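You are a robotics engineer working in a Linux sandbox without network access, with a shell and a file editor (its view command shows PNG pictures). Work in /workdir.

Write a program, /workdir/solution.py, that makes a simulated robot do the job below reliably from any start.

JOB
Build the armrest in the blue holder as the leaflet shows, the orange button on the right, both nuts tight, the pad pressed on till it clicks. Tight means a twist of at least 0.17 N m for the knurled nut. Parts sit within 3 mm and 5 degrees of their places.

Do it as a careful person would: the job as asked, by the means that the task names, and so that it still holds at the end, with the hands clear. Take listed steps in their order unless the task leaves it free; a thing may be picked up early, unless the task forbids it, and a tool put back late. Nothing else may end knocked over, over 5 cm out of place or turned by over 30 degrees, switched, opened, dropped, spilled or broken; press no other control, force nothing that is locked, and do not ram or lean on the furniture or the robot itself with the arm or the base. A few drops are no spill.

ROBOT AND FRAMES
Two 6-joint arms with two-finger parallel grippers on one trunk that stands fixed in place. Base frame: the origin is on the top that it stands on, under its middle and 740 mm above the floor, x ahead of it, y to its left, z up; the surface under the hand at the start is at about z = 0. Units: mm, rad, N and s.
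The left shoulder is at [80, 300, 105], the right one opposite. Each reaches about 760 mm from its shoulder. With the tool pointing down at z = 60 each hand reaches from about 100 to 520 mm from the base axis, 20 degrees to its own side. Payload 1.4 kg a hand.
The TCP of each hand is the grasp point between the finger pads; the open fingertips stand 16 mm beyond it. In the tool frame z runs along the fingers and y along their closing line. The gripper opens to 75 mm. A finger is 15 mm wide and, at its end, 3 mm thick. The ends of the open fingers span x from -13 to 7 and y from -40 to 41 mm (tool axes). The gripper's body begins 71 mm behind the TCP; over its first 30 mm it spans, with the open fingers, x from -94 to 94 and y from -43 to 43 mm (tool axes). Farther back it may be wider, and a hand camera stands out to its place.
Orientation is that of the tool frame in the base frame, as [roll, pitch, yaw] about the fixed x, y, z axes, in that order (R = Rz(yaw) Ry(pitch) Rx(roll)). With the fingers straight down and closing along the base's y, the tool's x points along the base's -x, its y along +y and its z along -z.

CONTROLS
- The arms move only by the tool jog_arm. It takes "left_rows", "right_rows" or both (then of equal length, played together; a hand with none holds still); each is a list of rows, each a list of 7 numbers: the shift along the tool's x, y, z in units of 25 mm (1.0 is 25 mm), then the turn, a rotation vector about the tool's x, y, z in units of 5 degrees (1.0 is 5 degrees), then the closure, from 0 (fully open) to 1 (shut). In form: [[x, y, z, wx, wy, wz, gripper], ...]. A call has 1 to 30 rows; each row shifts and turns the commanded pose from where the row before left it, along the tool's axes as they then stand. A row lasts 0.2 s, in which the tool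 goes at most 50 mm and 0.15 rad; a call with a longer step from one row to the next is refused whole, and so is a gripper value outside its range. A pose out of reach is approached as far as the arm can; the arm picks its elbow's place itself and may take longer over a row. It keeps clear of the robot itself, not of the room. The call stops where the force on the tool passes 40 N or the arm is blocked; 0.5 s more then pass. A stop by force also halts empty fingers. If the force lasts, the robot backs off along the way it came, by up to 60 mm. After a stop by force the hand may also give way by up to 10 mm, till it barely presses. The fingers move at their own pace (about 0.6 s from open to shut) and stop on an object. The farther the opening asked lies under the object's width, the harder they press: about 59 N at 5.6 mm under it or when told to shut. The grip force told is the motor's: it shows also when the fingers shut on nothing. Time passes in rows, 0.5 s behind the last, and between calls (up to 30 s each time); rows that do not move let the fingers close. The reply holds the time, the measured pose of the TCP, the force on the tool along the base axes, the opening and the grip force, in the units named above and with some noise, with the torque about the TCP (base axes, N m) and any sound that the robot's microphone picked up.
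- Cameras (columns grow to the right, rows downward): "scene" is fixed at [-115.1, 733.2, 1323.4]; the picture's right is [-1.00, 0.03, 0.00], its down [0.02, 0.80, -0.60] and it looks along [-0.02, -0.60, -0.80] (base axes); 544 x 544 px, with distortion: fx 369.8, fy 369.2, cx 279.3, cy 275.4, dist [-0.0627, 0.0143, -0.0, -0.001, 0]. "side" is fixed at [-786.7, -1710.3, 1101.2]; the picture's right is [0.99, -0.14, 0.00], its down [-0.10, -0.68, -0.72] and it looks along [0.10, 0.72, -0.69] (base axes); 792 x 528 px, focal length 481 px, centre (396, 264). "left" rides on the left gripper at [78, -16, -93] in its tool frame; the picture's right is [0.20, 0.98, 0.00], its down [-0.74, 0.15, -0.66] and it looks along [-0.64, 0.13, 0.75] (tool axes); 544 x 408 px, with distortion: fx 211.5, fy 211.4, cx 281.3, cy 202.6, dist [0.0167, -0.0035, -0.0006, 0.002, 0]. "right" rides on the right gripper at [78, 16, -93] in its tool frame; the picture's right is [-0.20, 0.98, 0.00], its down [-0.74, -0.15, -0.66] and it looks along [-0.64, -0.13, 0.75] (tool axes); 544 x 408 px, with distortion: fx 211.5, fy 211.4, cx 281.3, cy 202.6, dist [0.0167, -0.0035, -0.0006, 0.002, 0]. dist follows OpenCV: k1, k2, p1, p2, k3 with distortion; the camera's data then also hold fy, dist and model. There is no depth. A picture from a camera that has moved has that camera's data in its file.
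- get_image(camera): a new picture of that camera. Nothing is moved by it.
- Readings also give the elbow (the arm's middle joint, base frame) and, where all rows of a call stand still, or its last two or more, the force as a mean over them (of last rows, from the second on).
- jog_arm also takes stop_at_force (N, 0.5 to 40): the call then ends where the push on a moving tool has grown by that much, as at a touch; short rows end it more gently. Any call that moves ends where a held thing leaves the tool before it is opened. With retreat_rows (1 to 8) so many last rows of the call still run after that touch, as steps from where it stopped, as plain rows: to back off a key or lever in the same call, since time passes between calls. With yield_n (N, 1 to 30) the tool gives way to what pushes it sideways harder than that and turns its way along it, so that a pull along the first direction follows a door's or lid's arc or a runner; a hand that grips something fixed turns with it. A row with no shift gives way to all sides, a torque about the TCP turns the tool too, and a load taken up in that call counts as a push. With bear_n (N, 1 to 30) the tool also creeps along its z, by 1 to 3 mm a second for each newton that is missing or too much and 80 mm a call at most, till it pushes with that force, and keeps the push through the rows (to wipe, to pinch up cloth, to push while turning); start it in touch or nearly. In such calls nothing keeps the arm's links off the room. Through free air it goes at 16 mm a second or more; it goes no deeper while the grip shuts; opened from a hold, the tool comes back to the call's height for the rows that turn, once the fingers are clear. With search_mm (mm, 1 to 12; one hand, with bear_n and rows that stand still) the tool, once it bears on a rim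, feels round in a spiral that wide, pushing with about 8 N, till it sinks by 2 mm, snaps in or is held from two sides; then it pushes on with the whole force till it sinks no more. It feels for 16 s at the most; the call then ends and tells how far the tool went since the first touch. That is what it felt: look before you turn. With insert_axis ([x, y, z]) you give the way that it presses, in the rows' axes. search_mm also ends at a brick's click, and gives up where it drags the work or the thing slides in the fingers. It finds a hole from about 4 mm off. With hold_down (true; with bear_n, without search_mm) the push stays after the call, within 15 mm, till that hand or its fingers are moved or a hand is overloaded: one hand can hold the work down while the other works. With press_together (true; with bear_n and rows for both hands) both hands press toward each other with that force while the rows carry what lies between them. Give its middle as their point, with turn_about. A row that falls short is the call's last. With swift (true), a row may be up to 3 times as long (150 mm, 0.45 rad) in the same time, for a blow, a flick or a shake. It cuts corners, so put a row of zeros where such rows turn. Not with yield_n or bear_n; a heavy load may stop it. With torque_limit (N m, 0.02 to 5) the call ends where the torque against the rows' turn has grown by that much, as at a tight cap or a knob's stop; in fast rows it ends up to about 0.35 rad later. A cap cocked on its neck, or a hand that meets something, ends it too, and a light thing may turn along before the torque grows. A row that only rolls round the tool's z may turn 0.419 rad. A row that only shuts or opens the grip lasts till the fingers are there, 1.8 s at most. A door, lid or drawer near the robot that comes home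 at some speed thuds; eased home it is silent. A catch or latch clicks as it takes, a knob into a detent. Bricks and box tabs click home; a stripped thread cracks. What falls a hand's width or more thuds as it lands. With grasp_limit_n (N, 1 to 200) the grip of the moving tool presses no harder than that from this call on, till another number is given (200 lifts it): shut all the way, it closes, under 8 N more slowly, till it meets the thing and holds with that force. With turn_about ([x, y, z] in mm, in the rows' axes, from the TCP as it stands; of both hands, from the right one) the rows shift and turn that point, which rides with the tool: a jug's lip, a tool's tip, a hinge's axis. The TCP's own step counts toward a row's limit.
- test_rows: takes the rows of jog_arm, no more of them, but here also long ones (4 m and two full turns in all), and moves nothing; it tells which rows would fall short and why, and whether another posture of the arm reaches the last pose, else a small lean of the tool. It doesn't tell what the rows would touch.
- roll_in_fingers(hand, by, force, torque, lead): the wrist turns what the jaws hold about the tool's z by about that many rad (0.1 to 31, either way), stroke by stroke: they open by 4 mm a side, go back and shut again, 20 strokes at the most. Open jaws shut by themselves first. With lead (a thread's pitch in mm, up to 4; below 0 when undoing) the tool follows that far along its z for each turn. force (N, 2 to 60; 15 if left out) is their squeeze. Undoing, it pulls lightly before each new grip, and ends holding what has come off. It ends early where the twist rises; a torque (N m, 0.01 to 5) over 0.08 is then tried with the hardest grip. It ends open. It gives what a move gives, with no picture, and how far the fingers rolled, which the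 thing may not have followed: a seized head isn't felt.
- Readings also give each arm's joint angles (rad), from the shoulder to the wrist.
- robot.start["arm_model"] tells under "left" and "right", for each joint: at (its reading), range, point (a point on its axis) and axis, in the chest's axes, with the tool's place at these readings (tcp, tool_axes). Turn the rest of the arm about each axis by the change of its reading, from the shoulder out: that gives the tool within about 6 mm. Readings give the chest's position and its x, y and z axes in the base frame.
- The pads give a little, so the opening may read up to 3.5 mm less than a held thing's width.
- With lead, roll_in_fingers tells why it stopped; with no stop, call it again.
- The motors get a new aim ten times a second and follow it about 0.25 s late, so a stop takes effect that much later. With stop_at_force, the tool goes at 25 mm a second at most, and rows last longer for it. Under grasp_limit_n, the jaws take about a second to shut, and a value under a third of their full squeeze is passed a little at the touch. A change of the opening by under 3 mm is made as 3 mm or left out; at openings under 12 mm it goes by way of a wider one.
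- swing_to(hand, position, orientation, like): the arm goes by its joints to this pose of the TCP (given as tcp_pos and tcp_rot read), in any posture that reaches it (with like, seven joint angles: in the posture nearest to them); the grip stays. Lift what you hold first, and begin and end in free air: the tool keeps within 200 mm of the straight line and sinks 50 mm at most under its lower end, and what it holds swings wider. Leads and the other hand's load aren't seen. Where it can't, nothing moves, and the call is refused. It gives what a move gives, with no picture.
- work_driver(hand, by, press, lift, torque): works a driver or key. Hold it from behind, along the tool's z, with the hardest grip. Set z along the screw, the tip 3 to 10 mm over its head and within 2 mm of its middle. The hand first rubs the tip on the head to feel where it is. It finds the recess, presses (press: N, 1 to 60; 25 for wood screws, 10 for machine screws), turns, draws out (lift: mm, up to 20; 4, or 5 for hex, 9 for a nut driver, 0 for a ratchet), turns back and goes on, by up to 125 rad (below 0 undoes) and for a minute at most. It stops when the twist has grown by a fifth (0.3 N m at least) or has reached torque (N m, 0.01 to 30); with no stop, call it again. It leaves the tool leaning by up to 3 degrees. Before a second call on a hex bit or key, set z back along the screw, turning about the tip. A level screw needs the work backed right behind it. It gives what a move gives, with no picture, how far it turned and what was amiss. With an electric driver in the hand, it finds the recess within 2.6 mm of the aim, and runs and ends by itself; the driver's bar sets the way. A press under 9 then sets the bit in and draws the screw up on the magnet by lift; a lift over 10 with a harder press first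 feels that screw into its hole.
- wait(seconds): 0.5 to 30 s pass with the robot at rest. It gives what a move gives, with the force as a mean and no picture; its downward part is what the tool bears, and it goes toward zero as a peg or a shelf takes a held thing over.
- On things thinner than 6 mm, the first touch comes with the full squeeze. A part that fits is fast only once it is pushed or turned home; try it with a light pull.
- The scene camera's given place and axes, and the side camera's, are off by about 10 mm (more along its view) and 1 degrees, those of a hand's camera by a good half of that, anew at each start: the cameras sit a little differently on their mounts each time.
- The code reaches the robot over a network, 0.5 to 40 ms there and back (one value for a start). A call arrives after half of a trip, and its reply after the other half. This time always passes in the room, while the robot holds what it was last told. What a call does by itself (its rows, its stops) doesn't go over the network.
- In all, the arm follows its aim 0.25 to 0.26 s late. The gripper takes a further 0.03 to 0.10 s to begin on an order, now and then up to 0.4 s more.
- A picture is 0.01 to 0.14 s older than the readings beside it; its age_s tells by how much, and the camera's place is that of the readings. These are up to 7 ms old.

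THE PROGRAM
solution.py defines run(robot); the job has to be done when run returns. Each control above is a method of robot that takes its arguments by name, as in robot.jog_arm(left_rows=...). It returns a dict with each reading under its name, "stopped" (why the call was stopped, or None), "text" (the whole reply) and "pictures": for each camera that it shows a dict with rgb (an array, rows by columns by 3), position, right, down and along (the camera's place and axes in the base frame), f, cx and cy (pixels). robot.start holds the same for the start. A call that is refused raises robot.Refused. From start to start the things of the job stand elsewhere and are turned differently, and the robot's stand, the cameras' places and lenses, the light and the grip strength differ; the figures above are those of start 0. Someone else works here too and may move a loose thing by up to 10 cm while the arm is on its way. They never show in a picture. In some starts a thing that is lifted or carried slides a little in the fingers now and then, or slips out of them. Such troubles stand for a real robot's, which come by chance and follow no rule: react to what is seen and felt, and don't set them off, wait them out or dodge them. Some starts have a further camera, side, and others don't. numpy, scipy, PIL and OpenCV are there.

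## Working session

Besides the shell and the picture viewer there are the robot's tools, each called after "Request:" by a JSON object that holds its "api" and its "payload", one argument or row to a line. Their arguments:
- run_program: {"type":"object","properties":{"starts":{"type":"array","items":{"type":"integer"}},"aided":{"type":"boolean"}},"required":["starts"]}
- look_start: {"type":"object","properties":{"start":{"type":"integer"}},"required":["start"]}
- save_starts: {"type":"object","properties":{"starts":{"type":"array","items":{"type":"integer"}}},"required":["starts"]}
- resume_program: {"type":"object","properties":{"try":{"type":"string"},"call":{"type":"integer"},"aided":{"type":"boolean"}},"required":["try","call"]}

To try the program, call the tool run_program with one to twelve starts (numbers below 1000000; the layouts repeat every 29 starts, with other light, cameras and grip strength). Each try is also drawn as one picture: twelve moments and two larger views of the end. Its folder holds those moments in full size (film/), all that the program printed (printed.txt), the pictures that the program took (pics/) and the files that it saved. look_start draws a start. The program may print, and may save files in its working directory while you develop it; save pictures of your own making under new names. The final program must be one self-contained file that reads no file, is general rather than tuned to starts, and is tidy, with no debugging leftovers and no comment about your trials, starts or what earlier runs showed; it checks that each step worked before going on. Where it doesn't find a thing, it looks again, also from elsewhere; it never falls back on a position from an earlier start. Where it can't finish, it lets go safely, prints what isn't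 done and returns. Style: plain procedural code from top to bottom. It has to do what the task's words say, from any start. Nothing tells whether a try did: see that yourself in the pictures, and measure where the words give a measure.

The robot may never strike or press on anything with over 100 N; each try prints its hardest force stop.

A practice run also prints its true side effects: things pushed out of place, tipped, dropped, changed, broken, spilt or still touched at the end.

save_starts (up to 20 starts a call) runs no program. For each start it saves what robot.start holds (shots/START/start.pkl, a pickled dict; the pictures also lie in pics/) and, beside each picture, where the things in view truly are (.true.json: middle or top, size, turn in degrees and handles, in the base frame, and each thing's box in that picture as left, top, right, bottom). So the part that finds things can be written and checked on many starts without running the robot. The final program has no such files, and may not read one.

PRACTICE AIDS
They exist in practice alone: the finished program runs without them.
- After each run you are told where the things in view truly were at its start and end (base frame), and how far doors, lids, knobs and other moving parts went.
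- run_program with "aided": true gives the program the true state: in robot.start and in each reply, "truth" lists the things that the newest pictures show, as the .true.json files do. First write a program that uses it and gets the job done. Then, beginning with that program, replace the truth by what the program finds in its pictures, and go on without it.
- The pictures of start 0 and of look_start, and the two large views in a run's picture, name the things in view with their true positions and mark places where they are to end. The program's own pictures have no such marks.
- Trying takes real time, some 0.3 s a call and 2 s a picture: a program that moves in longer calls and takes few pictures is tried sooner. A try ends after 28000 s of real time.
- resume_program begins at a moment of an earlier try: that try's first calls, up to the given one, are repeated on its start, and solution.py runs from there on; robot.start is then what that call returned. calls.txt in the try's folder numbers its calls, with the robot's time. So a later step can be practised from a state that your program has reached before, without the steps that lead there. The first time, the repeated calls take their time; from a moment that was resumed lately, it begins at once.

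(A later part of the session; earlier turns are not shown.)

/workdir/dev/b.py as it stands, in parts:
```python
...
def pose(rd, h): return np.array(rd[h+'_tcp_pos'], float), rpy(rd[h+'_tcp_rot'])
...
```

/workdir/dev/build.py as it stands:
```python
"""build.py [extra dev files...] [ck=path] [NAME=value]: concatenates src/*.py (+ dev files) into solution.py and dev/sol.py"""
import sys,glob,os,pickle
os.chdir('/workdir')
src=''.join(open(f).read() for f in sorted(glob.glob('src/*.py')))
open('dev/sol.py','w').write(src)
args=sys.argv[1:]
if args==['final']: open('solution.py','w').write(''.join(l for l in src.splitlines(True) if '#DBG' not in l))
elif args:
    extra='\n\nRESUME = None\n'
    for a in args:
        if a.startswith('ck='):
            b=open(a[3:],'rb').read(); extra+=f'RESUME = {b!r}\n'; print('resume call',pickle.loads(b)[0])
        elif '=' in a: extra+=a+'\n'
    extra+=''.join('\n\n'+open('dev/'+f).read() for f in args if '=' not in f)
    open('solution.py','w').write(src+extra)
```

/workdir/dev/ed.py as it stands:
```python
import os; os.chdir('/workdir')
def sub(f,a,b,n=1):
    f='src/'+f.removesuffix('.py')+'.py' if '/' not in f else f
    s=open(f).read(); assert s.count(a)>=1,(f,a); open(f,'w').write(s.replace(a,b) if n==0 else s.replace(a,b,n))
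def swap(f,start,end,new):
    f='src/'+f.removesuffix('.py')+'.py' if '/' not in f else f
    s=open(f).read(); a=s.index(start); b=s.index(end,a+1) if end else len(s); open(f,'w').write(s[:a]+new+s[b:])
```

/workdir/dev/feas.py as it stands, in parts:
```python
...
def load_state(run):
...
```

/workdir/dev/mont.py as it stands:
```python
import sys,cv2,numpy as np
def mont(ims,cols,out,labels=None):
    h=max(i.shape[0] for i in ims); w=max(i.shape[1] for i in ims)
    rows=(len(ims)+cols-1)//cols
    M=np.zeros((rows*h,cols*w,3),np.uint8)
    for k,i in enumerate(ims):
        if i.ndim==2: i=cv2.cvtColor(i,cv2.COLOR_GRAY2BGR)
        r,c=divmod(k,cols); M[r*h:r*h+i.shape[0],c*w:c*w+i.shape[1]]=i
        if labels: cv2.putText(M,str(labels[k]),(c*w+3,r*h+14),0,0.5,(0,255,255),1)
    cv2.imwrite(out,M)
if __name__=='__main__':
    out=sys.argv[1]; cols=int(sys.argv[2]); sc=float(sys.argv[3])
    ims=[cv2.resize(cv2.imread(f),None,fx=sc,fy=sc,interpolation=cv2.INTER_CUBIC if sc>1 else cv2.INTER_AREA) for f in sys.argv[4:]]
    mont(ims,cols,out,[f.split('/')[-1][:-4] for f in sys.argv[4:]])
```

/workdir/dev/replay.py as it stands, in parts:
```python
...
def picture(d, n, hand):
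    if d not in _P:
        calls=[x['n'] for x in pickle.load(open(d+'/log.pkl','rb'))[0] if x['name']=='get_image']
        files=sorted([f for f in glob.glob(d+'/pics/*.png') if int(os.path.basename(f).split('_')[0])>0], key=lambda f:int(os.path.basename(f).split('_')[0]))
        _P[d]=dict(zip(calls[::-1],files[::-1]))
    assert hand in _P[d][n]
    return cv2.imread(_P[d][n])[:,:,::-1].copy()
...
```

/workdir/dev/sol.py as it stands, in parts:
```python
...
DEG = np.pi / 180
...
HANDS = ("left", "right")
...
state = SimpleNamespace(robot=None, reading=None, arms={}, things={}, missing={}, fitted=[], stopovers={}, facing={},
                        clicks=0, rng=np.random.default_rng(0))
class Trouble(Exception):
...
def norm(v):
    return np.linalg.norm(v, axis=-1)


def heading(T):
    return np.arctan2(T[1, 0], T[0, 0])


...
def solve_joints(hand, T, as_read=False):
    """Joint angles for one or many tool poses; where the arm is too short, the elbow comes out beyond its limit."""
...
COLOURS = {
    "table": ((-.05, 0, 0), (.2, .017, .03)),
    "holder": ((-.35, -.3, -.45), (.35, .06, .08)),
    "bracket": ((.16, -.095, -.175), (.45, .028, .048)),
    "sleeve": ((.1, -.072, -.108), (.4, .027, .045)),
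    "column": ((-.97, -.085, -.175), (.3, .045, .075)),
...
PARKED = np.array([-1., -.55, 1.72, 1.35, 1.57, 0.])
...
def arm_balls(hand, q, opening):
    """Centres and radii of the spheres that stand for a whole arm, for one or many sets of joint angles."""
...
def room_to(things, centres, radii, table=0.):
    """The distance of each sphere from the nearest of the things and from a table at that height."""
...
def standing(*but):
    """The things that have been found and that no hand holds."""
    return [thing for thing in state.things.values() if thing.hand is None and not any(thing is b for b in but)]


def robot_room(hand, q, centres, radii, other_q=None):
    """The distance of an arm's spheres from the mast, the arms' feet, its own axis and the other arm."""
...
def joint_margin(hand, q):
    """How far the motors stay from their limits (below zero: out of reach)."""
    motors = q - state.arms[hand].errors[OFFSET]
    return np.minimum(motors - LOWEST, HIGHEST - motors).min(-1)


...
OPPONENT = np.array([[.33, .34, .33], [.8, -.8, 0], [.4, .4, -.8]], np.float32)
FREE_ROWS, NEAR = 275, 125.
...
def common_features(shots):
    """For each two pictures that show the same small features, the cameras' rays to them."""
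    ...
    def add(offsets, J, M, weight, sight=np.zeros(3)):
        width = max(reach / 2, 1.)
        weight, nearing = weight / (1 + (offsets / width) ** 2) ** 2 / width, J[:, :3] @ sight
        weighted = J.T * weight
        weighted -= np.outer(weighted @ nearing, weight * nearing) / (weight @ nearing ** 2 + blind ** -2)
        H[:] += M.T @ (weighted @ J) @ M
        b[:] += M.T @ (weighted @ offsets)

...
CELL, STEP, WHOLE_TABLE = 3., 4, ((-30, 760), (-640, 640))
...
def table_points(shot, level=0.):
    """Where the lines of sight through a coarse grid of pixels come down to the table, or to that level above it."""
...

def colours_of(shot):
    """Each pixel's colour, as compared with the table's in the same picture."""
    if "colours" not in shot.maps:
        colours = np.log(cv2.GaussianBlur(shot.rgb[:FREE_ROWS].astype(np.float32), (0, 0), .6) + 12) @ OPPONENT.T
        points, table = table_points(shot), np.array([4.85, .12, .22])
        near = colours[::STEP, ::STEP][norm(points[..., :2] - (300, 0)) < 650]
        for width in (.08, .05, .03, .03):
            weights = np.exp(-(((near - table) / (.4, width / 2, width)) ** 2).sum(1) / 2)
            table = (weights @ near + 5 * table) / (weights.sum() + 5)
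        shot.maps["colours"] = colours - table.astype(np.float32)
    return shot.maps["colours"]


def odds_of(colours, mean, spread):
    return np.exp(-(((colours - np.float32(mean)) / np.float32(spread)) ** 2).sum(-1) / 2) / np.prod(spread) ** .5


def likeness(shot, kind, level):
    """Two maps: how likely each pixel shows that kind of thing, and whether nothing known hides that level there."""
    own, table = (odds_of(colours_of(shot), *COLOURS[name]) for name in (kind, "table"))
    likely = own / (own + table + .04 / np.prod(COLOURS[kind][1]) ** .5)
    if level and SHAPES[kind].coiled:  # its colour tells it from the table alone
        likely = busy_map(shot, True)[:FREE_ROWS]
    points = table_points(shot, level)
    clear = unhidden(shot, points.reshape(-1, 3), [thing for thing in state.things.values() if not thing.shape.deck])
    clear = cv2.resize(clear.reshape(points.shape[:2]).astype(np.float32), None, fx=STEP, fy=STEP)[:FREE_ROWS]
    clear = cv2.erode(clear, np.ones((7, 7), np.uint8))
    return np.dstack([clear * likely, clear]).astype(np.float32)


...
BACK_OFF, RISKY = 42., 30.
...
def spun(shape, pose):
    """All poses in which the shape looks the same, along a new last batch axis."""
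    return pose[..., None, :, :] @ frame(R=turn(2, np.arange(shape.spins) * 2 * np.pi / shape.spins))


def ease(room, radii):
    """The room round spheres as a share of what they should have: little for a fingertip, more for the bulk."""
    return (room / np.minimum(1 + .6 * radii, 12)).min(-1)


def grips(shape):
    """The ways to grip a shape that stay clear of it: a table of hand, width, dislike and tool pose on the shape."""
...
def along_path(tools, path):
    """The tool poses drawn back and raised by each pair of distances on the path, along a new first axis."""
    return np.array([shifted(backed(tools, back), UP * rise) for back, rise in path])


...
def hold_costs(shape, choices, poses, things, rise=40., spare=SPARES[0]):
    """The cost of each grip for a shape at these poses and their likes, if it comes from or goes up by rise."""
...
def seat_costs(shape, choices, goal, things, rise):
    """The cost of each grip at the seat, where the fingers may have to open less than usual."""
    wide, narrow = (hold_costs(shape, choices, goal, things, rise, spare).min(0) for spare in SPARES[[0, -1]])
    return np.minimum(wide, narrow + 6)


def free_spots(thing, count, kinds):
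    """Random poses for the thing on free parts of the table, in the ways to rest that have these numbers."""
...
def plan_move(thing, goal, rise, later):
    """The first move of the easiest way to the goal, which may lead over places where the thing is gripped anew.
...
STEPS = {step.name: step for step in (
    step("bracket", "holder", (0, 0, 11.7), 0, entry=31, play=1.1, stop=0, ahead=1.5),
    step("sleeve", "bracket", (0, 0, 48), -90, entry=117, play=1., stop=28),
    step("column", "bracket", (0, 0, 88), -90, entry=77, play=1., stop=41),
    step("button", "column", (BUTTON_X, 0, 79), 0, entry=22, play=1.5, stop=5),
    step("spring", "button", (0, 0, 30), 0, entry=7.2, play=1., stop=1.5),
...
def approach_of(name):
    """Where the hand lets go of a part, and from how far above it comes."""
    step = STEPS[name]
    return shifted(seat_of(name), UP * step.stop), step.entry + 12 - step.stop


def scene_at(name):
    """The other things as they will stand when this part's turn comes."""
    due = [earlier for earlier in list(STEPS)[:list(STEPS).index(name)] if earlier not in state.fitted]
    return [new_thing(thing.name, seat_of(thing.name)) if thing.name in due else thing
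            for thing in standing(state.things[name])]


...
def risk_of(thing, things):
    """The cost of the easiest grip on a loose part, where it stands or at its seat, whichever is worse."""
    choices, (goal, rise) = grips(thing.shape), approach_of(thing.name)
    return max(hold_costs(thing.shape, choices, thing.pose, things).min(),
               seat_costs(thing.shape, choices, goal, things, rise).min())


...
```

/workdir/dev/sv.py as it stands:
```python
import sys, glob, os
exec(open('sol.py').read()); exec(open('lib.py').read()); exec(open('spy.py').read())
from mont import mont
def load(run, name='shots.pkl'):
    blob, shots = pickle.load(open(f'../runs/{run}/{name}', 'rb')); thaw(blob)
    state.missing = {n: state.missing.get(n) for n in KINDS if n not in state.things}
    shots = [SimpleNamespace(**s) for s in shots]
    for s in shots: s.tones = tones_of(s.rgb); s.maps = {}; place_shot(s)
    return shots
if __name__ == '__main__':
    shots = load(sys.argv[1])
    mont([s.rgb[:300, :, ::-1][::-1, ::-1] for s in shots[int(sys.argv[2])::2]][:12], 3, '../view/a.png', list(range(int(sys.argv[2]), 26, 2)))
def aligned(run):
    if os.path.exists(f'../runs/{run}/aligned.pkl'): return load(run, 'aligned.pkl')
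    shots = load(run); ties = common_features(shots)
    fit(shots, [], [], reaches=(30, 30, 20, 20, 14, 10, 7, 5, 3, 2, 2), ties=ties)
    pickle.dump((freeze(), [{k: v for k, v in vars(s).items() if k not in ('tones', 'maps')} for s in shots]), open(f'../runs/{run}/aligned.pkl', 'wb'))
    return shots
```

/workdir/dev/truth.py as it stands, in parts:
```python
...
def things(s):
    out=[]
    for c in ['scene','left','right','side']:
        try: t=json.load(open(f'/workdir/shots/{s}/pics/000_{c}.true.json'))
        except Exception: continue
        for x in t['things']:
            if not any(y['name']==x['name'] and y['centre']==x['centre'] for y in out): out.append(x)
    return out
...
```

```bash
cd /workdir; sed -n 140,360p src/d_arm.py; cat src/h_steer.py; cat src/j_nuts.py
```

```text
def tool_reading(reading, hand):
    return frame(reading[hand + "_tcp_pos"], Rotation.from_euler("xyz", reading[hand + "_tcp_rot"]).as_matrix())


def note(reading):
    """Takes over a reply's readings."""
    state.reading = reading
    for hand, arm in state.arms.items():
        read = shifted(tool_reading(reading, hand), -arm.bias)
        motors = solve_joints(hand, read, as_read=True)
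        arm.way = np.clip(arm.way + (motors - arm.motors) / GEAR_PLAY, -1, 1)
        arm.motors, arm.read, arm.opening = motors, read, reading[hand + "_width"]
        arm.q = true_angles(hand, motors, arm.way, arm.burden)
        arm.pose = linkage(hand, arm.q)[2]
    return reading


def connect(robot):
    """Sets up the arms' records; the tool's place reads with a steady bias, which the camera's place does not have."""
    state.robot, state.things, state.missing, state.fitted = robot, {}, dict.fromkeys(KINDS), []
    for hand in HANDS:
        picture, read = robot.start["pictures"][hand], tool_reading(robot.start, hand)
        mount = frame(CAMERA_PLACE * (1, MIRROR[hand], 1), (inverse(read) @ camera_place(picture))[:3, :3])
        fx, fy = picture["f"], picture.get("fy", picture["f"])
        state.arms[hand] = SimpleNamespace(
            hand=hand, errors=USUAL_ERRORS.copy(), motors=np.zeros(6), way=np.zeros(6), closure=0., load=None, grip=0.,
            burden=np.zeros(4), stance=None, visited=[PARKED], stops=[],
            lag=USUAL_LAG.copy(), lag_doubt=np.diag(LAG_SPREAD ** 2),
            mount=mount, bias=(read @ mount)[:3, 3] - picture["position"], size=picture["rgb"].shape,
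            lens=np.array([[fx, 0, picture["cx"]], [0, fy, picture["cy"]], [0, 0, 1]]),
            dist=np.array(picture.get("dist", np.zeros(5)), float))
    note(robot.start)
    for arm in state.arms.values():
        arm.command, arm.way = arm.read, np.zeros(6)
    balls = np.vstack([np.column_stack(arm_balls(hand, state.arms[hand].q, FULL_OPENING)) for hand in HANDS]
                      + [np.r_[FOOT[hand], SURE_RADIUS] for hand in HANDS])
    state.sure_room = (balls[:, :3] @ BEARINGS + balls[:, 3:]).max(0)  # no wall can be where the arms are


# ---------------------------------------------------------------- moving

# A soft joint rests away from its command by its friction, a bias, its give under the hand's weight and under the load,
# and the further friction that comes with the torque on it.
STIFFNESS = np.array([80., 80., 80., 10., 10., 10.])
LANDING_SPREAD = np.array([.0025, .003, .004, .003, .0025, .0025])
USUAL_LAG = np.r_[.0075, .0044, .0072, .011, .011, .0115, 0, .002, 0, 0, 0, 0, .08, 1, 1]
LAG_SPREAD = np.r_[np.full(6, .002), np.full(6, .007), .05, .3, .25]
HAND_WEIGHT, GEAR_LOSS, LOAD_FIGURE = np.array([0., 0., -40., 1.]), np.array([0, .174, .135, .055, .163, 0]), 13


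def lag_terms(hand, motors, ways):
    """What each of the arm's lag figures adds to the command, for the motors to get there going those ways."""
    burden = state.arms[hand].burden
    torques = [-load_torque(hand, motors, HAND_WEIGHT), -load_torque(hand, motors, burden),
               ways * GEAR_LOSS * abs(own_weight(hand, motors, burden))]
    return np.concatenate([np.eye(6) * ways[..., None], np.eye(6) + 0 * ways[..., None],
                           np.stack(torques, -1) / STIFFNESS[:, None]], -1)


def learn_lag(hand, command, ways, moved):
    """Updates the lag figures from where the joints that were to move have come to rest; slow moves tell most."""
    arm, used = state.arms[hand], ways != 0
    terms = lag_terms(hand, arm.motors, ways)[used]
    seen = (command - arm.motors + .003 * ways * (moved * ways < .001))[used]
    fading = .04 * (np.arange(len(arm.lag)) < 12)
    lag = arm.lag + fading * (USUAL_LAG - arm.lag)
    doubt = arm.lag_doubt + np.diag(fading * LAG_SPREAD ** 2)
    spread = terms @ doubt @ terms.T + np.diag(((1.5 * LANDING_SPREAD) ** 2 + (.08 * moved) ** 2)[used])
    gain, most = doubt @ terms.T @ np.linalg.inv(spread), 2.5 * np.sqrt(np.diag(spread))
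    arm.lag, arm.lag_doubt = lag + gain @ (seen - terms @ lag).clip(-most, most), doubt - gain @ terms @ doubt


def forget_lag(arm, figure):
    arm.lag_doubt[figure], arm.lag_doubt[:, figure] = 0, 0
    arm.lag[figure], arm.lag_doubt[figure, figure] = USUAL_LAG[figure], LAG_SPREAD[figure] ** 2


def spaced(hand, start, waypoints, pace):
    """Motor angles, one set for each row, along straight lines in joint space through the waypoints."""
    path = []
    for last, goal in zip([start, *waypoints], waypoints):
        poses = linkage(hand, np.linspace(last, goal, 9), as_read=True)[2]
        steps = np.array([gap(a, b) for a, b in zip(poses, poses[1:])])
        count = int(8 * max(norm(steps[:, :3]).max() / 48, norm(steps[:, 3:]).max() / .145) / pace) + 1
        path += list(np.linspace(last, goal, count + 1)[1:])


def rows_for(hand, commands):
    """Rows that lead the commanded pose through the motor angles."""
    arm, rows = state.arms[hand], []
    path = spaced(hand, solve_joints(hand, arm.command, as_read=True), commands, 1.)
    for T in linkage(hand, path, as_read=True)[2]:
        step = inverse(arm.command) @ T
        shift, spin = step[:3, 3].round(1), Rotation.from_matrix(step[:3, :3]).as_rotvec().round(4)
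        arm.command = arm.command @ frame(shift, Rotation.from_rotvec(spin).as_matrix())
        rows.append([*shift / 25, *spin / (5 * DEG), arm.closure])
    return rows


def command_anew(hand):
    """Sets the commanded pose afresh, to hold the arm where it is, after rows that were not carried out."""
    arm = state.arms[hand]
    motors = (arm.motors + lag_terms(hand, arm.motors, np.zeros(6)) @ arm.lag).clip(LOWEST, HIGHEST)
    for T in (linkage(hand, motors, as_read=True)[2], arm.read):
        arm.command = T
        try:
            return note(state.robot.swing_to(
                hand=hand, position=list(T[:3, 3] + arm.bias), like=list(np.insert(motors, 2, 0)),
                orientation=list(Rotation.from_matrix(T[:3, :3]).as_euler("xyz"))))
        except state.robot.Refused:
            continue
    return None


def play(hand, rows, **options):
    """Sends the rows; returns why they were cut short, if they were."""
    for first in range(0, len(rows), 30):
        try:
            reply = note(state.robot.jog_arm(**{hand + "_rows": rows[first:first + 30]}, **options))
        except state.robot.Refused:
            command_anew(hand)
            return "refused"
        state.clicks += "snap" in reply["text"].partition("heard:")[2]
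        if reply["stopped"] or "out of reach" in reply["text"]:
            state.arms[hand].stops.append(state.arms[hand].pose)
            command_anew(hand)
            return reply["stopped"] or "out of reach"
    return None


def still(hand, count):
    return [[0.] * 6 + [state.arms[hand].closure]] * count


def drive(hand, path, free=True, forces=np.zeros(3), at=np.zeros(3), **options):
    """Leads the motors along a path, each command ahead by the joint's lag; in free air that lag is learnt.

    With forces, one for each pose on the path, the arm also pushes that way at that point.
    """
    arm = state.arms[hand]
    trail = np.vstack([arm.motors, path])
    ways = np.sign(np.diff(trail, axis=0).round(4))
    pushing = forces @ jacobian(hand, arm.q, at)[:3] / 1000 / STIFFNESS
    commands = path + pushing + lag_terms(hand, path, ways) @ arm.lag
    taking_up_friction = commands[0] - path[0] + arm.motors
    commands = np.vstack([taking_up_friction, commands]).clip(LOWEST - .03, HIGHEST + .03)
    stopped = play(hand, rows_for(hand, commands) + still(hand, 1), **options)
    if free and not stopped:
        learn_lag(hand, commands[-1], ways[-1] * (ways[-1] == ways[-2:][0]), (arm.motors - trail[-3:][0]))
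    return stopped


# ---------------------------------------------------------------- finding a way

EFFORT = np.array([1.5, 1.5, 1.2, .8, .8, .5])


def detours(hand, start, goal):
    """Joint angles to try a way round by: above the two ends, then ever farther from the straight line."""
    raised = [solve_joints(hand, shifted(T, UP * rise - back * T[:3, 2])) for rise, back in (
        (40, 0), (0, 50), (90, 0), (50, 50), (160, 0), (120, 50)) for T in linkage(hand, np.array([start, goal]))[2]]
    spread = state.rng.normal(size=(900, 6)) * (.4, .35, .35, .35, .35, .5) - (0, .35, .1, .1, 0, 0)
    between = start + (goal - start) * state.rng.uniform(-.3, 1.3, (900, 1)).clip(0, 1)
    daring = .25 * np.linspace(3, 12, 900)[:, None] ** state.rng.random((900, 1)) ** .5
    aims = np.vstack([raised, state.arms[hand].visited[:-13:-1], between + spread * daring])
    return aims[joint_margin(hand, aims) > .02]


def route(hand, goal, wanted=22.):
    """Waypoints in joint space to the goal, clear of all that is known: legs grow from both ends until they meet."""
    start = state.arms[hand].q
    ends = np.array([start, goal])
    end_room = travel_room(hand, ends)

    def reach(a, b):
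        """How far the straight line keeps the wanted room, or near the ends the room that those have."""
        line = np.linspace(a, b, int(abs(b - a).max() / .03) + 3)
        needed = np.minimum(wanted, (end_room - 1 + 40 * abs(line[:, None] - ends).max(-1)).min(-1))
        blocked = np.flatnonzero(travel_room(hand, line) < needed)
        return line[blocked[0] * 2 // 3] if len(blocked) else b

    def shortened(path):
        points, kept = [*np.concatenate([np.linspace(a, b, 3, False) for a, b in zip(path, path[1:])]), path[-1]], [0]
        while kept[-1] < len(points) - 1:
            onward = range(len(points) - 1, kept[-1], -1)
            kept.append(next((i for i in onward if reach(points[kept[-1]], points[i]) is points[i]), kept[-1] + 1))
        return [points[i] for i in kept]

    if reach(start, goal) is goal:
        return [goal]
    trees, aims = ([[start]], [[goal]]), detours(hand, start, goal)
    for aim in (aim for batch in np.array_split(aims, 30) for aim in batch[travel_room(hand, batch) > wanted]):
        paths = [min(tree, key=lambda path: norm((path[-1] - aim) * EFFORT)) for tree in trees]
        tips = [reach(path[-1], aim) for path in paths]
        if tips[0] is tips[1]:
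            return shortened(shortened(paths[1] + [aim] + paths[0][::-1])[::-1])[1:]
        for tree, path, tip in zip(trees, paths, tips):
            if abs(tip - path[-1]).max() > .1:
                tree.append(path + [tip])
    if wanted > 10:
        return route(hand, goal, wanted / 2)
    raise Trouble(f"no free way for the {hand} arm")


def travel(hand, q):
    """Moves the arm through free air to these joint angles."""
    arm = state.arms[hand]
    waypoints = route(hand, q)
    arm.visited += waypoints
    if drive(hand, spaced(hand, arm.motors, list(motor_angles(hand, np.array(waypoints))), .55 if arm.load else .85)):
        raise Trouble(f"the {hand} arm was stopped on its way")


# ---------------------------------------------------------------- fine moves

JOINT_SETS = np.array(list(itertools.product((0., 1.), repeat=6)))[1:]


def glide(hand, by, about_point=None, step=9., **options):
    """Shifts and turns the tool by a nudge about a point, on a straight line."""
    arm = state.arms[hand]
    pivot = frame(arm.pose[:3, 3] if about_point is None else about_point)
    count = int(max(norm(by[:3]) / step, norm(by[3:]) / .09)) + 1
    poses = [nudged(pivot, by * (i + 1) / count) @ inverse(pivot) @ arm.pose for i in range(count)]
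    q = solve_joints(hand, np.array(poses))
    if joint_margin(hand, q).min() < .02:
        raise Trouble(f"the {hand} arm cannot reach that far")
    return drive(hand, motor_angles(hand, q, arm.way), **options)


def trim(hand, by, point, tolerance, **options):
    """Makes a small nudge with those joints alone that get nearest to it, since each one lands a little off."""
    arm = state.arms[hand]
    J, wanted = jacobian(hand, arm.q, point) / tolerance[:, None], by / tolerance
    chosen = J * JOINT_SETS[:, None]
    across = chosen.transpose(0, 2, 1)
    moves = np.linalg.solve(across @ chosen + np.eye(6) * 150, (across @ wanted)[..., None])[..., 0]
    costs = ((wanted - moves @ J.T) ** 2).sum(1) + JOINT_SETS @ ((J * LANDING_SPREAD) ** 2).sum(0)
    move = moves[costs.argmin()]
    slack = (np.sign(move) - arm.way) * abs(np.sign(move)) * arm.errors[SLACK]
    count = int(min(norm(by[:3]) / 3, 3)) + 2
    return drive(hand, np.linspace(arm.motors, arm.motors + move - slack, count)[1:], **options)


def steer(hand, goal, tolerance, tries=4):
    """Brings the tool to a pose close by, to within the tolerance (mm, rad) as far as the readings tell."""
    arm = state.arms[hand]
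    for _ in range(tries):
        error = gap(arm.pose, goal)
        if (abs(error) < tolerance).all():
            return
        if glide(hand, error) if norm(error[:3]) > 7 else trim(hand, error, arm.pose[:3, 3], tolerance):
            raise Trouble(f"the {hand} hand met something")


def set_fingers(hand, opening, **options):
    """Opens or shuts the fingers; returns the width between them."""
    arm = state.arms[hand]
    arm.closure = float(np.clip(1 - opening / FULL_OPENING, 0, 1))
    play(hand, still(hand, 1), **options)
    return arm.opening


def park(hand):
    """Takes the arm out of the way; if it finds no way, the other arm makes room first."""
    if abs(state.arms[hand].q - PARKED).max() > .15:
        try:
            travel(hand, PARKED)
        except Trouble:
            if state.arms[OTHER[hand]].load:
                raise
            travel(OTHER[hand], PARKED)
            travel(hand, PARKED)


# ---------------------------------------------------------------- tightening a nut

PITCH, THREAD_LENGTH, NUT_OPENING = 1., 6., 34.
FREE_TWIST, FIRM_TWIST = .14, .33  # N m: what the motors feel while the nut runs free, and how much more when tight


def plan_strokes(nut):
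    """The hand and the hold, and the headings between which it can turn the nut farthest in one stroke."""
    headings, best = -np.arange(72) * 5 * DEG, SimpleNamespace(sweep=30 * DEG, hand=None)
    lowest = carry(state.things["cover"].pose, (0, 0, 27))[2]
    for hand, lean in itertools.product(HANDS, (38, 45, 52, 60)):
        R = pointing(0, lean * DEG)
        hold = frame(9 * UP - R @ (-1, 0, 11.5), R)
        tools = frame(nut.pose[:3, 3] + UP * (lowest - nut.pose[2, 3]), turn(2, headings)) @ hold
        path = ((0, 0), (0, THREAD_LENGTH), (25, THREAD_LENGTH))
        able = awkwardness(hand, tools, path, NUT_OPENING, standing(nut)) < RISKY
        runs = np.argmin([np.roll(able, -i) for i in range(60)], 0)
        sweep = (runs.max() - 1) * 5 * DEG
        if sweep > best.sweep + 3 * DEG:
            best = SimpleNamespace(hand=hand, hold=hold, first=headings[runs.argmax()], sweep=sweep)
    if best.hand is None:
        raise Trouble("no hand can turn the nut")
    return best


def stroke(plan, centre, first, last, sink=0.):
    """Turns the hand about the nut between two shares of its sweep; returns the twist that the motors feel."""
    shares = np.linspace(first, last, int(abs(last - first) * plan.sweep / .12) + 2)[1:]
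    places = centre - sink * UP * np.linspace(0, 1, len(shares) + 1)[1:, None]
    q = solve_joints(plan.hand, frame(places, turn(2, plan.first - shares * plan.sweep)) @ plan.hold)
    if joint_margin(plan.hand, q).min() < 0 or drive(plan.hand, motor_angles(plan.hand, q), free=last < first):
        raise Trouble("the hand was stopped while turning the nut")
    return state.reading[plan.hand + "_ft_torque"][2]


def run_down(nut):
    """Runs the nut down its stud stroke by stroke; returns whether it has come to resist firmly."""
    plan = plan_strokes(nut)
    hand, arm = plan.hand, state.arms[plan.hand]
    start, twists = frame(R=turn(2, plan.first)) @ plan.hold, nut.twists[hand]
    park(OTHER[hand])
    arm.closure = 1 - NUT_OPENING / FULL_OPENING
    travel(hand, solve_joints(hand, backed(shifted(start, nut.pose[:3, 3]), 25)))
    shot = take(hand)
    fit_at_assembly([shot], nut, (.7, .7, .5, .5, .5, .1), fresh=True)
    centre, near_end, firm = as_reached(shot, nut.pose)[:3, 3], nut.turns > 1, False
    for _ in range(int(9 * 2 * np.pi / plan.sweep)):
        steer(hand, shifted(start, centre), GRIP_TOLERANCE * 1.2)
        if not 18.5 < set_fingers(hand, 0) < 24:
            break
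        sink = PITCH * plan.sweep / (2 * np.pi) * (nut.turns < THREAD_LENGTH / PITCH)
        shares = np.linspace(0, 1, 8 if near_end else 2)
        for first, last in zip(shares, shares[1:]):
            twists.append(stroke(plan, centre, first, last, sink + (nut.turns < .7)))
            extra = np.array(twists[-3:]) - np.median(twists[:8] if len(twists) > 4 else FREE_TWIST)
            firm = near_end and (extra[-1] > FIRM_TWIST or extra.min() > .75 * FIRM_TWIST)
            if firm:
                break
        across = arm.pose[:3, 1] * (1, 1, 0)
        gripped_at = (arm.pose @ inverse(plan.hold))[:3, 3]
        centre = centre - sink * UP + .5 * across * ((gripped_at - centre) @ across)
        nut.pose, nut.turns = shifted(nut.pose, -sink * last * UP), nut.turns + last * plan.sweep / (2 * np.pi)
        near_end = extra[-1] > .09 or nut.turns > THREAD_LENGTH / PITCH + .3
        print("  stroke", round(nut.turns, 2), twists[-1], arm.opening, centre, state.robot.n)  #DBG
        if firm:
            break
        set_fingers(hand, NUT_OPENING)
        stroke(plan, centre, 1, 0)
    back_off(hand, NUT_OPENING, 25)
    return firm


def tighten(nut):
    """Turns the nut until it is tight."""
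    nut.turns, nut.twists = 0., {hand: [] for hand in HANDS}
    for _ in range(4):
        try:
            if run_down(nut):
                return
        except Trouble as trouble:
            print(f"Trying again: {trouble}.")
            for hand in HANDS:
                if norm((state.arms[hand].pose - nut.pose)[:3, 3]) < 45:
                    back_off(hand, NUT_OPENING, 25)
    raise Trouble(f"the {nut.name} does not get tight")
```

```bash
cd /workdir/dev; export OPENBLAS_NUM_THREADS=1; cat > e.py <<'E'
from ed import *
swap('f_find','def colours_of(shot):','def odds_of', '''def log_colours(shot):
    return np.log(cv2.GaussianBlur(shot.rgb[:FREE_ROWS].astype(np.float32), (0, 0), .6) + 12) @ OPPONENT.T


def colours_within(shot, radius):
    """The colours of those pixels whose lines of sight come down to the table that near to the robot's front."""
    return log_colours(shot)[::STEP, ::STEP][norm(table_points(shot)[..., :2] - (150, 0)) < radius]


def learn_table_colours(shots):
    """Notes how each camera shows the table: it is the commonest colour in front of the robot, dark ones aside."""
    for hand in HANDS:
        colours = np.vstack([colours_within(shot, 400) for shot in shots if shot.hand == hand])
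        colours = state.rng.choice(colours[colours[:, 0] > np.percentile(colours[:, 0], 20)], 1000)
        crowds = odds_of(colours, colours[:, None], COLOURS["table"][1]).sum(1)
        state.arms[hand].table_colour = colours[crowds.argmax()]


def colours_of(shot):
    """Each pixel's colour, as compared with the table's in the same picture."""
    if "table" not in shot.maps:
        near, table = colours_within(shot, 750), state.arms[shot.hand].table_colour
        for width in (.05, .04, .03, .03):
            weights = np.exp(-(((near - table) / (.4, width / 2, width)) ** 2).sum(1) / 2)
            table = (weights @ near + 5 * table) / (weights.sum() + 5)
        shot.maps["table"] = table.astype(np.float32)
    return log_colours(shot) - shot.maps["table"]


''')
sub('f_find','''    own, table = (odds_of(colours_of(shot), *COLOURS[name]) for name in (kind, "table"))
''','''    colours = colours_of(shot)
    own, table = (odds_of(colours, *COLOURS[name]) for name in (kind, "table"))
''')
sub('h_z_look','''    ties = common_features(shots)
    if "holder" not in state.things:
''','''    ties = common_features(shots)
    learn_table_colours(shots)
    if "holder" not in state.things:
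''')
E
python e.py; python build.py; cat > t_tab.py <<'E'
from sv import *
def old(shot):
    colours=log_colours(shot); points, table = table_points(shot), np.array([4.85, .12, .22])
    near = colours[::STEP, ::STEP][norm(points[..., :2] - (300, 0)) < 650]
    for width in (.08, .05, .03, .03):
        weights = np.exp(-(((near - table) / (.4, width / 2, width)) ** 2).sum(1) / 2)
        table = (weights @ near + 5 * table) / (weights.sum() + 5)
    return table
seen=set()
for f in sorted(glob.glob('../runs/*/shots.pkl'))[::-1]:
    run=f.split('/')[2]; st=run.split('start')[1]
    if st in seen: continue
    seen.add(st)
    try: shots=load(run)[:26]
    except Exception as e: continue
    learn_table_colours(shots); txt=run
    for h in HANDS:
        S=[s for s in shots if s.hand==h]
        for s in S: colours_of(s)
        N=np.array([s.maps['table'] for s in S]); O=np.array([old(s) for s in S])
        txt+=' | %.2f %.3f %.3f'%tuple(state.arms[h].table_colour)+' d %.2f %.3f %.3f'%tuple(abs(N-O).max(0))
    print(txt,flush=True)
E
timeout 500 python t_tab.py
```

```text
055_start198 | 4.81 0.130 0.240 d 0.01 0.002 0.004 | 4.85 0.160 0.256 d 0.02 0.003 0.006
055_start194 | 4.86 0.111 0.211 d 0.02 0.000 0.001 | 4.95 0.222 0.330 d 0.32 0.126 0.250
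055_start192 | 4.82 0.086 0.207 d 0.00 0.001 0.001 | 4.96 0.081 0.214 d 0.07 0.002 0.005
049_start176 | 4.94 0.078 0.190 d 0.01 0.002 0.004 | 4.83 0.098 0.216 d 0.03 0.001 0.001
049_start175 | 4.89 0.136 0.255 d 0.01 0.002 0.003 | 4.79 0.133 0.223 d 0.02 0.003 0.005
049_start172 | 4.88 0.069 0.167 d 0.03 0.003 0.006 | 4.83 0.056 0.149 d 0.06 0.008 0.019
049_start170 | 4.81 0.112 0.213 d 0.00 0.000 0.001 | 4.89 0.124 0.230 d 0.01 0.001 0.003
049_start167 | 4.91 0.117 0.258 d 0.01 0.001 0.002 | 4.99 0.127 0.262 d 0.04 0.005 0.009
049_start150 | 4.95 0.096 0.210 d 0.02 0.001 0.003 | 4.96 0.102 0.207 d 0.02 0.002 0.004
049_start129 | 4.93 0.134 0.256 d 0.05 0.007 0.013 | 4.91 0.167 0.267 d 0.07 0.010 0.022
049_start120 | 5.04 0.169 0.312 d 0.13 0.016 0.037 | 4.97 0.102 0.238 d 0.01 0.000 0.001
048_start174 | 5.06 0.112 0.206 d 0.01 0.000 0.001 | 5.07 0.128 0.213 d 0.01 0.001 0.001
048_start173 | 4.89 0.162 0.281 d 0.06 0.007 0.014 | 4.98 0.142 0.254 d 0.07 0.006 0.011
048_start171 | 4.94 0.080 0.140 d 0.03 0.005 0.010 | 4.99 0.093 0.146 d 0.03 0.004 0.008
048_start163 | 5.08 0.135 0.251 d 0.01 0.002 0.004 | 5.00 0.140 0.255 d 0.04 0.005 0.013
048_start123 | 5.05 0.088 0.192 d 0.02 0.003 0.007 | 4.98 0.098 0.215 d 0.01 0.001 0.002
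045_start169 | 4.95 0.103 0.193 d 0.01 0.001 0.002 | 4.96 0.085 0.163 d 0.02 0.003 0.006
045_start168 | 5.14 0.102 0.164 d 0.02 0.002 0.005 | 5.14 0.089 0.147 d 0.02 0.003 0.008
045_start166 | 5.06 0.075 0.132 d 0.03 0.004 0.009 | 4.99 0.121 0.192 d 0.00 0.000 0.001
045_start165 | 5.13 0.081 0.169 d 0.04 0.003 0.009 | 5.03 0.089 0.188 d 0.03 0.003 0.008
045_start164 | 4.94 0.088 0.173 d 0.03 0.003 0.006 | 4.98 0.106 0.192 d 0.01 0.002 0.004
045_start160 | 4.98 0.164 0.266 d 0.05 0.007 0.016 | 5.01 0.123 0.208 d 0.00 0.000 0.001
044_start162 | 4.81 0.097 0.184 d 0.01 0.001 0.003 | 4.81 0.063 0.151 d 0.04 0.004 0.009
044_start161 | 4.74 0.126 0.255 d 0.02 0.003 0.007 | 4.89 0.112 0.258 d 0.03 0.003 0.005
044_start159 | 4.99 0.116 0.196 d 0.01 0.002 0.004 | 4.98 0.117 0.198 d 0.01 0.001 0.003
044_start158 | 5.09 0.095 0.187 d 0.03 0.003 0.008 | 5.00 0.143 0.219 d 0.01 0.003 0.008
044_start157 | 4.92 0.139 0.244 d 0.01 0.002 0.004 | 4.86 0.102 0.217 d 0.01 0.001 0.002
043_start156 | 4.94 0.141 0.267 d 0.02 0.003 0.005 | 5.06 0.151 0.282 d 0.06 0.008 0.014
043_start155 | 5.01 0.090 0.191 d 0.02 0.002 0.005 | 4.91 0.066 0.171 d 0.04 0.006 0.010
043_start154 | 4.94 0.126 0.210 d 0.01 0.001 0.002 | 4.89 0.089 0.166 d 0.01 0.001 0.002
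043_start153 | 4.80 0.122 0.207 d 0.01 0.001 0.002 | 4.66 0.127 0.218 d 0.01 0.001 0.002
043_start151 | 4.87 0.123 0.211 d 0.01 0.002 0.004 | 4.84 0.123 0.208 d 0.01 0.001 0.002
043_start148 | 4.95 0.112 0.188 d 0.01 0.002 0.005 | 4.91 0.100 0.170 d 0.01 0.002 0.004
041_start152 | 4.86 0.098 0.208 d 0.01 0.001 0.002 | 4.82 0.083 0.190 d 0.01 0.001 0.002
041_start149 | 4.88 0.081 0.182 d 0.03 0.003 0.008 | 4.87 0.109 0.222 d 0.00 0.000 0.001
041_start147 | 4.86 0.130 0.221 d 0.01 0.002 0.004 | 4.80 0.109 0.190 d 0.03 0.000 0.001
041_start146 | 4.85 0.116 0.235 d 0.01 0.001 0.002 | 4.88 0.127 0.249 d 0.02 0.003 0.006
032_start140 | 4.75 0.094 0.177 d 0.00 0.001 0.003 | 4.99 0.101 0.193 d 0.01 0.000 0.001
032_start139 | 4.80 0.131 0.270 d 0.01 0.001 0.002 | 4.96 0.120 0.266 d 0.00 0.001 0.003
032_start125 | 4.69 0.132 0.257 d 0.01 0.002 0.004 | 4.82 0.100 0.201 d 0.00 0.000 0.001
032_start121 | 4.78 0.105 0.224 d 0.00 0.001 0.003 | 4.93 0.093 0.203 d 0.00 0.001 0.002
032_start118 | 4.86 0.074 0.205 d 0.00 0.001 0.002 | 4.87 0.123 0.246 d 0.02 0.004 0.008
031_start127 | 5.17 0.083 0.154 d 0.05 0.005 0.012 | 5.06 0.105 0.186 d 0.02 0.001 0.003
031_start122 | 4.89 0.098 0.245 d 0.02 0.001 0.003 | 4.82 0.126 0.241 d 0.01 0.002 0.003
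031_start117 | 5.14 0.100 0.191 d 0.05 0.003 0.010 | 5.02 0.123 0.224 d 0.00 0.000 0.001
031_start116 | 4.81 0.104 0.187 d 0.01 0.001 0.003 | 4.83 0.137 0.232 d 0.00 0.001 0.003
029_start69 | 4.98 0.084 0.188 d 0.01 0.001 0.003 | 5.14 0.087 0.191 d 0.01 0.002 0.006
029_start67 | 5.02 0.105 0.201 d 0.02 0.001 0.004 | 4.94 0.100 0.199 d 0.00 0.001 0.001
029_start66 | 4.91 0.039 0.156 d 0.03 0.006 0.014 | 4.90 0.113 0.233 d 0.00 0.000 0.001
029_start64 | 4.76 0.145 0.269 d 0.04 0.005 0.011 | 4.65 0.129 0.266 d 0.03 0.004 0.006
029_start60 | 4.93 0.131 0.215 d 0.00 0.001 0.002 | 4.97 0.137 0.230 d 0.03 0.005 0.009
029_start59 | 5.08 0.084 0.179 d 0.02 0.002 0.005 | 4.99 0.079 0.186 d 0.01 0.001 0.004
028_start4 | 5.02 0.105 0.219 d 0.00 0.000 0.001 | 5.03 0.124 0.240 d 0.01 0.001 0.003
028_start26 | 4.95 0.129 0.237 d 0.01 0.002 0.004 | 4.92 0.149 0.244 d 0.02 0.003 0.006
028_start24 | 4.95 0.097 0.213 d 0.00 0.000 0.001 | 4.77 0.135 0.247 d 0.05 0.006 0.012
028_start17 | 4.83 0.083 0.175 d 0.02 0.003 0.006 | 4.80 0.098 0.198 d 0.00 0.000 0.001
028_start13 | 4.86 0.116 0.181 d 0.02 0.001 0.002 | 4.85 0.094 0.162 d 0.01 0.001 0.002
028_start0 | 4.90 0.112 0.216 d 0.00 0.001 0.001 | 4.96 0.116 0.207 d 0.01 0.001 0.001
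```

```bash
cd /workdir/dev; export OPENBLAS_NUM_THREADS=1; cat > t_192.py <<'E'
from feas import *
load_state('055_start192')
for n,t in state.things.items(): print(n,t.pose[:3,3].round(),round(heading(t.pose)/DEG))
thing=state.things['bracket']; print('risk',risk_of(thing,standing(thing)))
for other in standing(thing):
    if other.name not in STEPS: continue
    choices=grips(other.shape)
    now,later=(hold_costs(other.shape,choices,other.pose,things).min() for things in (standing(other),scene_at(other.name)))
    g,r=approach_of(other.name)
    sc=seat_costs(other.shape,choices,g,scene_at(other.name),r)
    print(other.name,round(now,1),round(later,1),'seat',sc.min().round(1),np.isfinite(sc).sum(),len(sc))
E
python t_192.py
```

```text
leaflet [ 606. -443.    1.] -3
holder [ 271. -200.    0.] 0
pad [ 434. -479.   -0.] -97
wall [ 715. -443.    1.] 0
column [346.   1.  13.] 170
cover [ 325. -415.    0.] -91
board [ 250. -431.   -0.] -90
stand [358.  78.  -0.] -118
bracket [208.  -5.  -0.] 165
button [ 261. -292.   -0.] -118
sleeve [221. 145.   0.] 79
first nut [ 166. -405.    0.] -160
second nut [ 243. -558.   -0.] 40
spring [ 390. -288.    0.] 96
risk 2.0810790410478406
pad 1.2 1.2 seat 4.4 20 388
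column 1.1 1.5 seat 5.2 12 868
cover 1.1 1.1 seat 1.6 19 406
button 1.1 33.6 seat 1.2 7 144
sleeve 1.1 1.1 seat 1.3 20 576
first nut 1.1 1.1 seat 1.2 28 288
second nut 1.1 1.1 seat 1.2 58 288
spring 1.1 1.1 seat 1.1 15 168
```

```bash
cd /workdir/dev; export OPENBLAS_NUM_THREADS=1; cat > t_192.py <<'E'
from feas import *
load_state('055_start192')
thing=state.things['button']; shape=thing.shape; choices=grips(shape); now=standing(thing); later=scene_at('button')
g,r=approach_of('button')
tk=hold_costs(shape,choices,thing.pose,now).min(0); sc=seat_costs(shape,choices,g,later,r)
for i,c in enumerate(choices):
    if np.isfinite(tk[i]) or np.isfinite(sc[i]): print(i,c['hand'],c['hold'][2,:3].round(2),round(c['dislike'],1),round(tk[i],1),round(sc[i],1))
sp=free_spots(thing,60,[0]); print(len(sp), sp[:,:2,3].round().tolist())
for k in range(3):
    t=time.time()
    try: m=plan_move(thing,g,r,later); print(m.hand,m.goal[:3,3])
    except Trouble as e: print(e)
    print(time.time()-t)
E
python t_192.py
```

```text
19 left [-1.    0.   -0.09] 1.0 inf 5.0
20 left [-0.98  0.   -0.17] 1.0 inf 4.6
21 left [-0.97  0.   -0.26] 1.0 inf 4.6
22 left [-0.94  0.   -0.34] 1.0 inf 4.2
23 left [-0.91  0.   -0.42] 1.0 inf 1.5
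24 left [-0.87  0.   -0.5 ] 1.0 inf 1.2
25 left [-0.82  0.   -0.57] 1.0 inf 1.4
26 left [-0.77  0.   -0.64] 1.0 1.5 inf
27 left [-0.71  0.   -0.71] 1.0 1.2 inf
98 right [-0.77  0.   -0.64] 1.0 1.9 inf
99 right [-0.71  0.   -0.71] 1.0 1.2 inf
100 right [-0.64  0.   -0.77] 1.0 1.2 inf
101 right [-0.57  0.   -0.82] 1.0 1.1 inf
102 right [-0.5   0.   -0.87] 1.0 1.1 inf
103 right [-0.42  0.   -0.91] 1.0 1.1 inf
104 right [-0.34  0.   -0.94] 1.0 1.1 inf
105 right [-0.26  0.   -0.97] 1.0 1.1 inf
106 right [-0.17  0.   -0.98] 1.0 1.1 inf
107 right [-0.09  0.   -1.  ] 1.0 1.1 inf
108 right [-0.  0. -1.] 1.0 1.1 inf
109 right [ 0.09  0.   -1.  ] 1.0 1.1 inf
110 right [ 0.17  0.   -0.98] 1.0 1.1 inf
111 right [ 0.26  0.   -0.97] 1.0 1.1 inf
112 right [ 0.34  0.   -0.94] 1.0 1.1 inf
113 right [ 0.42  0.   -0.91] 1.0 1.1 inf
114 right [ 0.5   0.   -0.87] 1.0 1.2 inf
115 right [ 0.57  0.   -0.82] 1.0 1.2 inf
116 right [ 0.64  0.   -0.77] 1.0 1.6 inf
117 right [ 0.71  0.   -0.71] 1.0 33.6 inf
60 [[295.0, 110.0], [443.0, -317.0], [150.0, 245.0], [211.0, 86.0], [143.0, -194.0], [215.0, 225.0], [258.0, 64.0], [167.0, -348.0], [523.0, -63.0], [264.0, 134.0], [452.0, 19.0], [269.0, 134.0], [158.0, 264.0], [463.0, -4.0], [458.0, -138.0], [258.0, -15.0], [136.0, -338.0], [167.0, 79.0], [163.0, -71.0], [134.0, 140.0], [164.0, -204.0], [235.0, 236.0], [153.0, -177.0], [458.0, -167.0], [461.0, 9.0], [177.0, 156.0], [524.0, -152.0], [278.0, 117.0], [463.0, -136.0], [179.0, -70.0], [176.0, 128.0], [186.0, -312.0], [155.0, -84.0], [273.0, -36.0], [193.0, 79.0], [514.0, -80.0], [184.0, 233.0], [181.0, -242.0], [267.0, 217.0], [164.0, 170.0], [159.0, 112.0], [461.0, -80.0], [169.0, -73.0], [155.0, 323.0], [152.0, 318.0], [470.0, -48.0], [403.0, -52.0], [431.0, -9.0], [155.0, -300.0], [153.0, -238.0],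 [445.0, -309.0], [189.0, 230.0], [462.0, -295.0], [177.0, -89.0], [138.0, -241.0], [204.0, 256.0], [142.0, 310.0], [480.0, -117.0], [209.0, 233.0], [156.0, -65.0]]
no grip on the button leads to its seat
28.948716402053833
no grip on the button leads to its seat
29.48082947731018
no grip on the button leads to its seat
28.642972469329834
```

```bash
cd /workdir/dev; export OPENBLAS_NUM_THREADS=1; cat > t_192.py <<'E'
from feas import *
load_state('055_start192')
thing=state.things['button']; shape=thing.shape; choices=grips(shape); now=standing(thing); later=scene_at('button')
for stop in (5,7,9,11,13):
    STEPS['button'].stop=stop
    g,r=approach_of('button'); sc=seat_costs(shape,choices,g,later,r)
    print(stop,[(c['hand'][0],round(np.degrees(np.arctan2(-c['hold'][2,0],-c['hold'][2,2]))),round(float(s),1)) for c,s in zip(choices,sc) if np.isfinite(s)])
STEPS['button'].stop=5
g,r=approach_of('button')
for hand in HANDS:
  for lean in (20,30,40,45,50,55):
    i=[k for k,c in enumerate(choices) if c['hand']==hand and abs(np.degrees(np.arctan2(-c['hold'][2,0],-c['hold'][2,2]))-lean)<1][0]
    tools=spun(shape,g)@choices[i]['hold']
    path=((0, 0), (BACK_OFF / 2, 0), (BACK_OFF, 0), (0, r / 2), (0, r))
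    q=solve_joints(hand,along_path(tools,path)); m=joint_margin(hand,q)
    txt=''
    for k in np.flatnonzero(m.min(0)>-.05):
        c,rad=arm_balls(hand,q[:,k],34.)
        txt+=f' [{k*15} m{m[:,k].min():.2f}@{m[:,k].argmin()} r{ease(room_to(later,c,rad),rad).min():.2f} rr{robot_room(hand,q[:,k],c,rad,PARKED).min():.0f}]'
    print(hand,lean,txt)
E
python t_192.py; ls ../runs | grep -E "start(18|47|76|105|134|163)$"
```

```text
5 [('l', 85, 5.0), ('l', 80, 4.6), ('l', 75, 4.6), ('l', 70, 4.2), ('l', 65, 1.5), ('l', 60, 1.2), ('l', 55, 1.4)]
7 [('l', 90, 37.4), ('l', 85, 4.7), ('l', 80, 4.6), ('l', 75, 4.6), ('l', 70, 4.2), ('l', 65, 1.2), ('l', 60, 1.2), ('l', 55, 1.4)]
9 [('l', 90, 35.9), ('l', 85, 4.5), ('l', 80, 4.6), ('l', 75, 4.5), ('l', 70, 1.4), ('l', 65, 1.2), ('l', 60, 1.2), ('l', 55, 1.4), ('r', 40, 66.5)]
11 [('l', 90, 5.2), ('l', 85, 4.5), ('l', 80, 4.7), ('l', 75, 1.6), ('l', 70, 1.2), ('l', 65, 1.2), ('l', 60, 1.2), ('l', 55, 1.4), ('r', 50, 36.6), ('r', 45, 36.8), ('r', 40, 66.2)]
13 [('l', 90, 4.8), ('l', 85, 4.5), ('l', 80, 1.7), ('l', 75, 1.3), ('l', 70, 1.2), ('l', 65, 1.2), ('l', 60, 1.2), ('l', 55, 1.4), ('r', 55, 35.6), ('r', 50, 36.8), ('r', 45, 37.1), ('r', 40, 66.7)]
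left 20 
left 30 
left 40 
left 45 
left 50 
left 55  [0 m0.05@4 r-1.07 rr105] [15 m0.25@4 r1.06 rr79] [30 m0.23@4 r1.40 rr52] [45 m-0.05@4 r1.40 rr23]
right 20 
right 30  [75 m-0.00@2 r-0.37 rr94] [90 m0.07@2 r-0.42 rr84] [105 m0.09@2 r-0.79 rr81] [120 m0.07@2 r-1.01 rr85] [135 m-0.01@2 r-0.98 rr96]
right 40  [75 m0.08@2 r-0.31 rr70] [90 m0.21@2 r-0.34 rr52] [105 m0.25@2 r-0.71 rr45] [120 m0.20@2 r-0.95 rr53] [135 m0.07@2 r-1.38 rr72]
right 45  [75 m0.11@2 r-0.28 rr60] [90 m0.27@2 r-0.29 rr37] [105 m0.33@2 r-0.68 rr29] [120 m0.26@2 r-1.17 rr39] [135 m0.09@2 r-1.74 rr63]
right 50  [75 m0.12@2 r-0.17 rr53] [90 m0.33@2 r-0.16 rr24] [105 m0.40@2 r-0.66 rr13] [120 m0.31@2 r-1.36 rr27] [135 m0.10@2 r-2.01 rr56]
right 55  [75 m0.11@2 r-0.03 rr47] [90 m0.37@2 r-0.01 rr13] [105 m0.36@2 r-0.64 rr-2] [120 m0.36@2 r-1.82 rr16] [135 m0.09@2 r-2.79 rr51]
045_start163
048_start163
```

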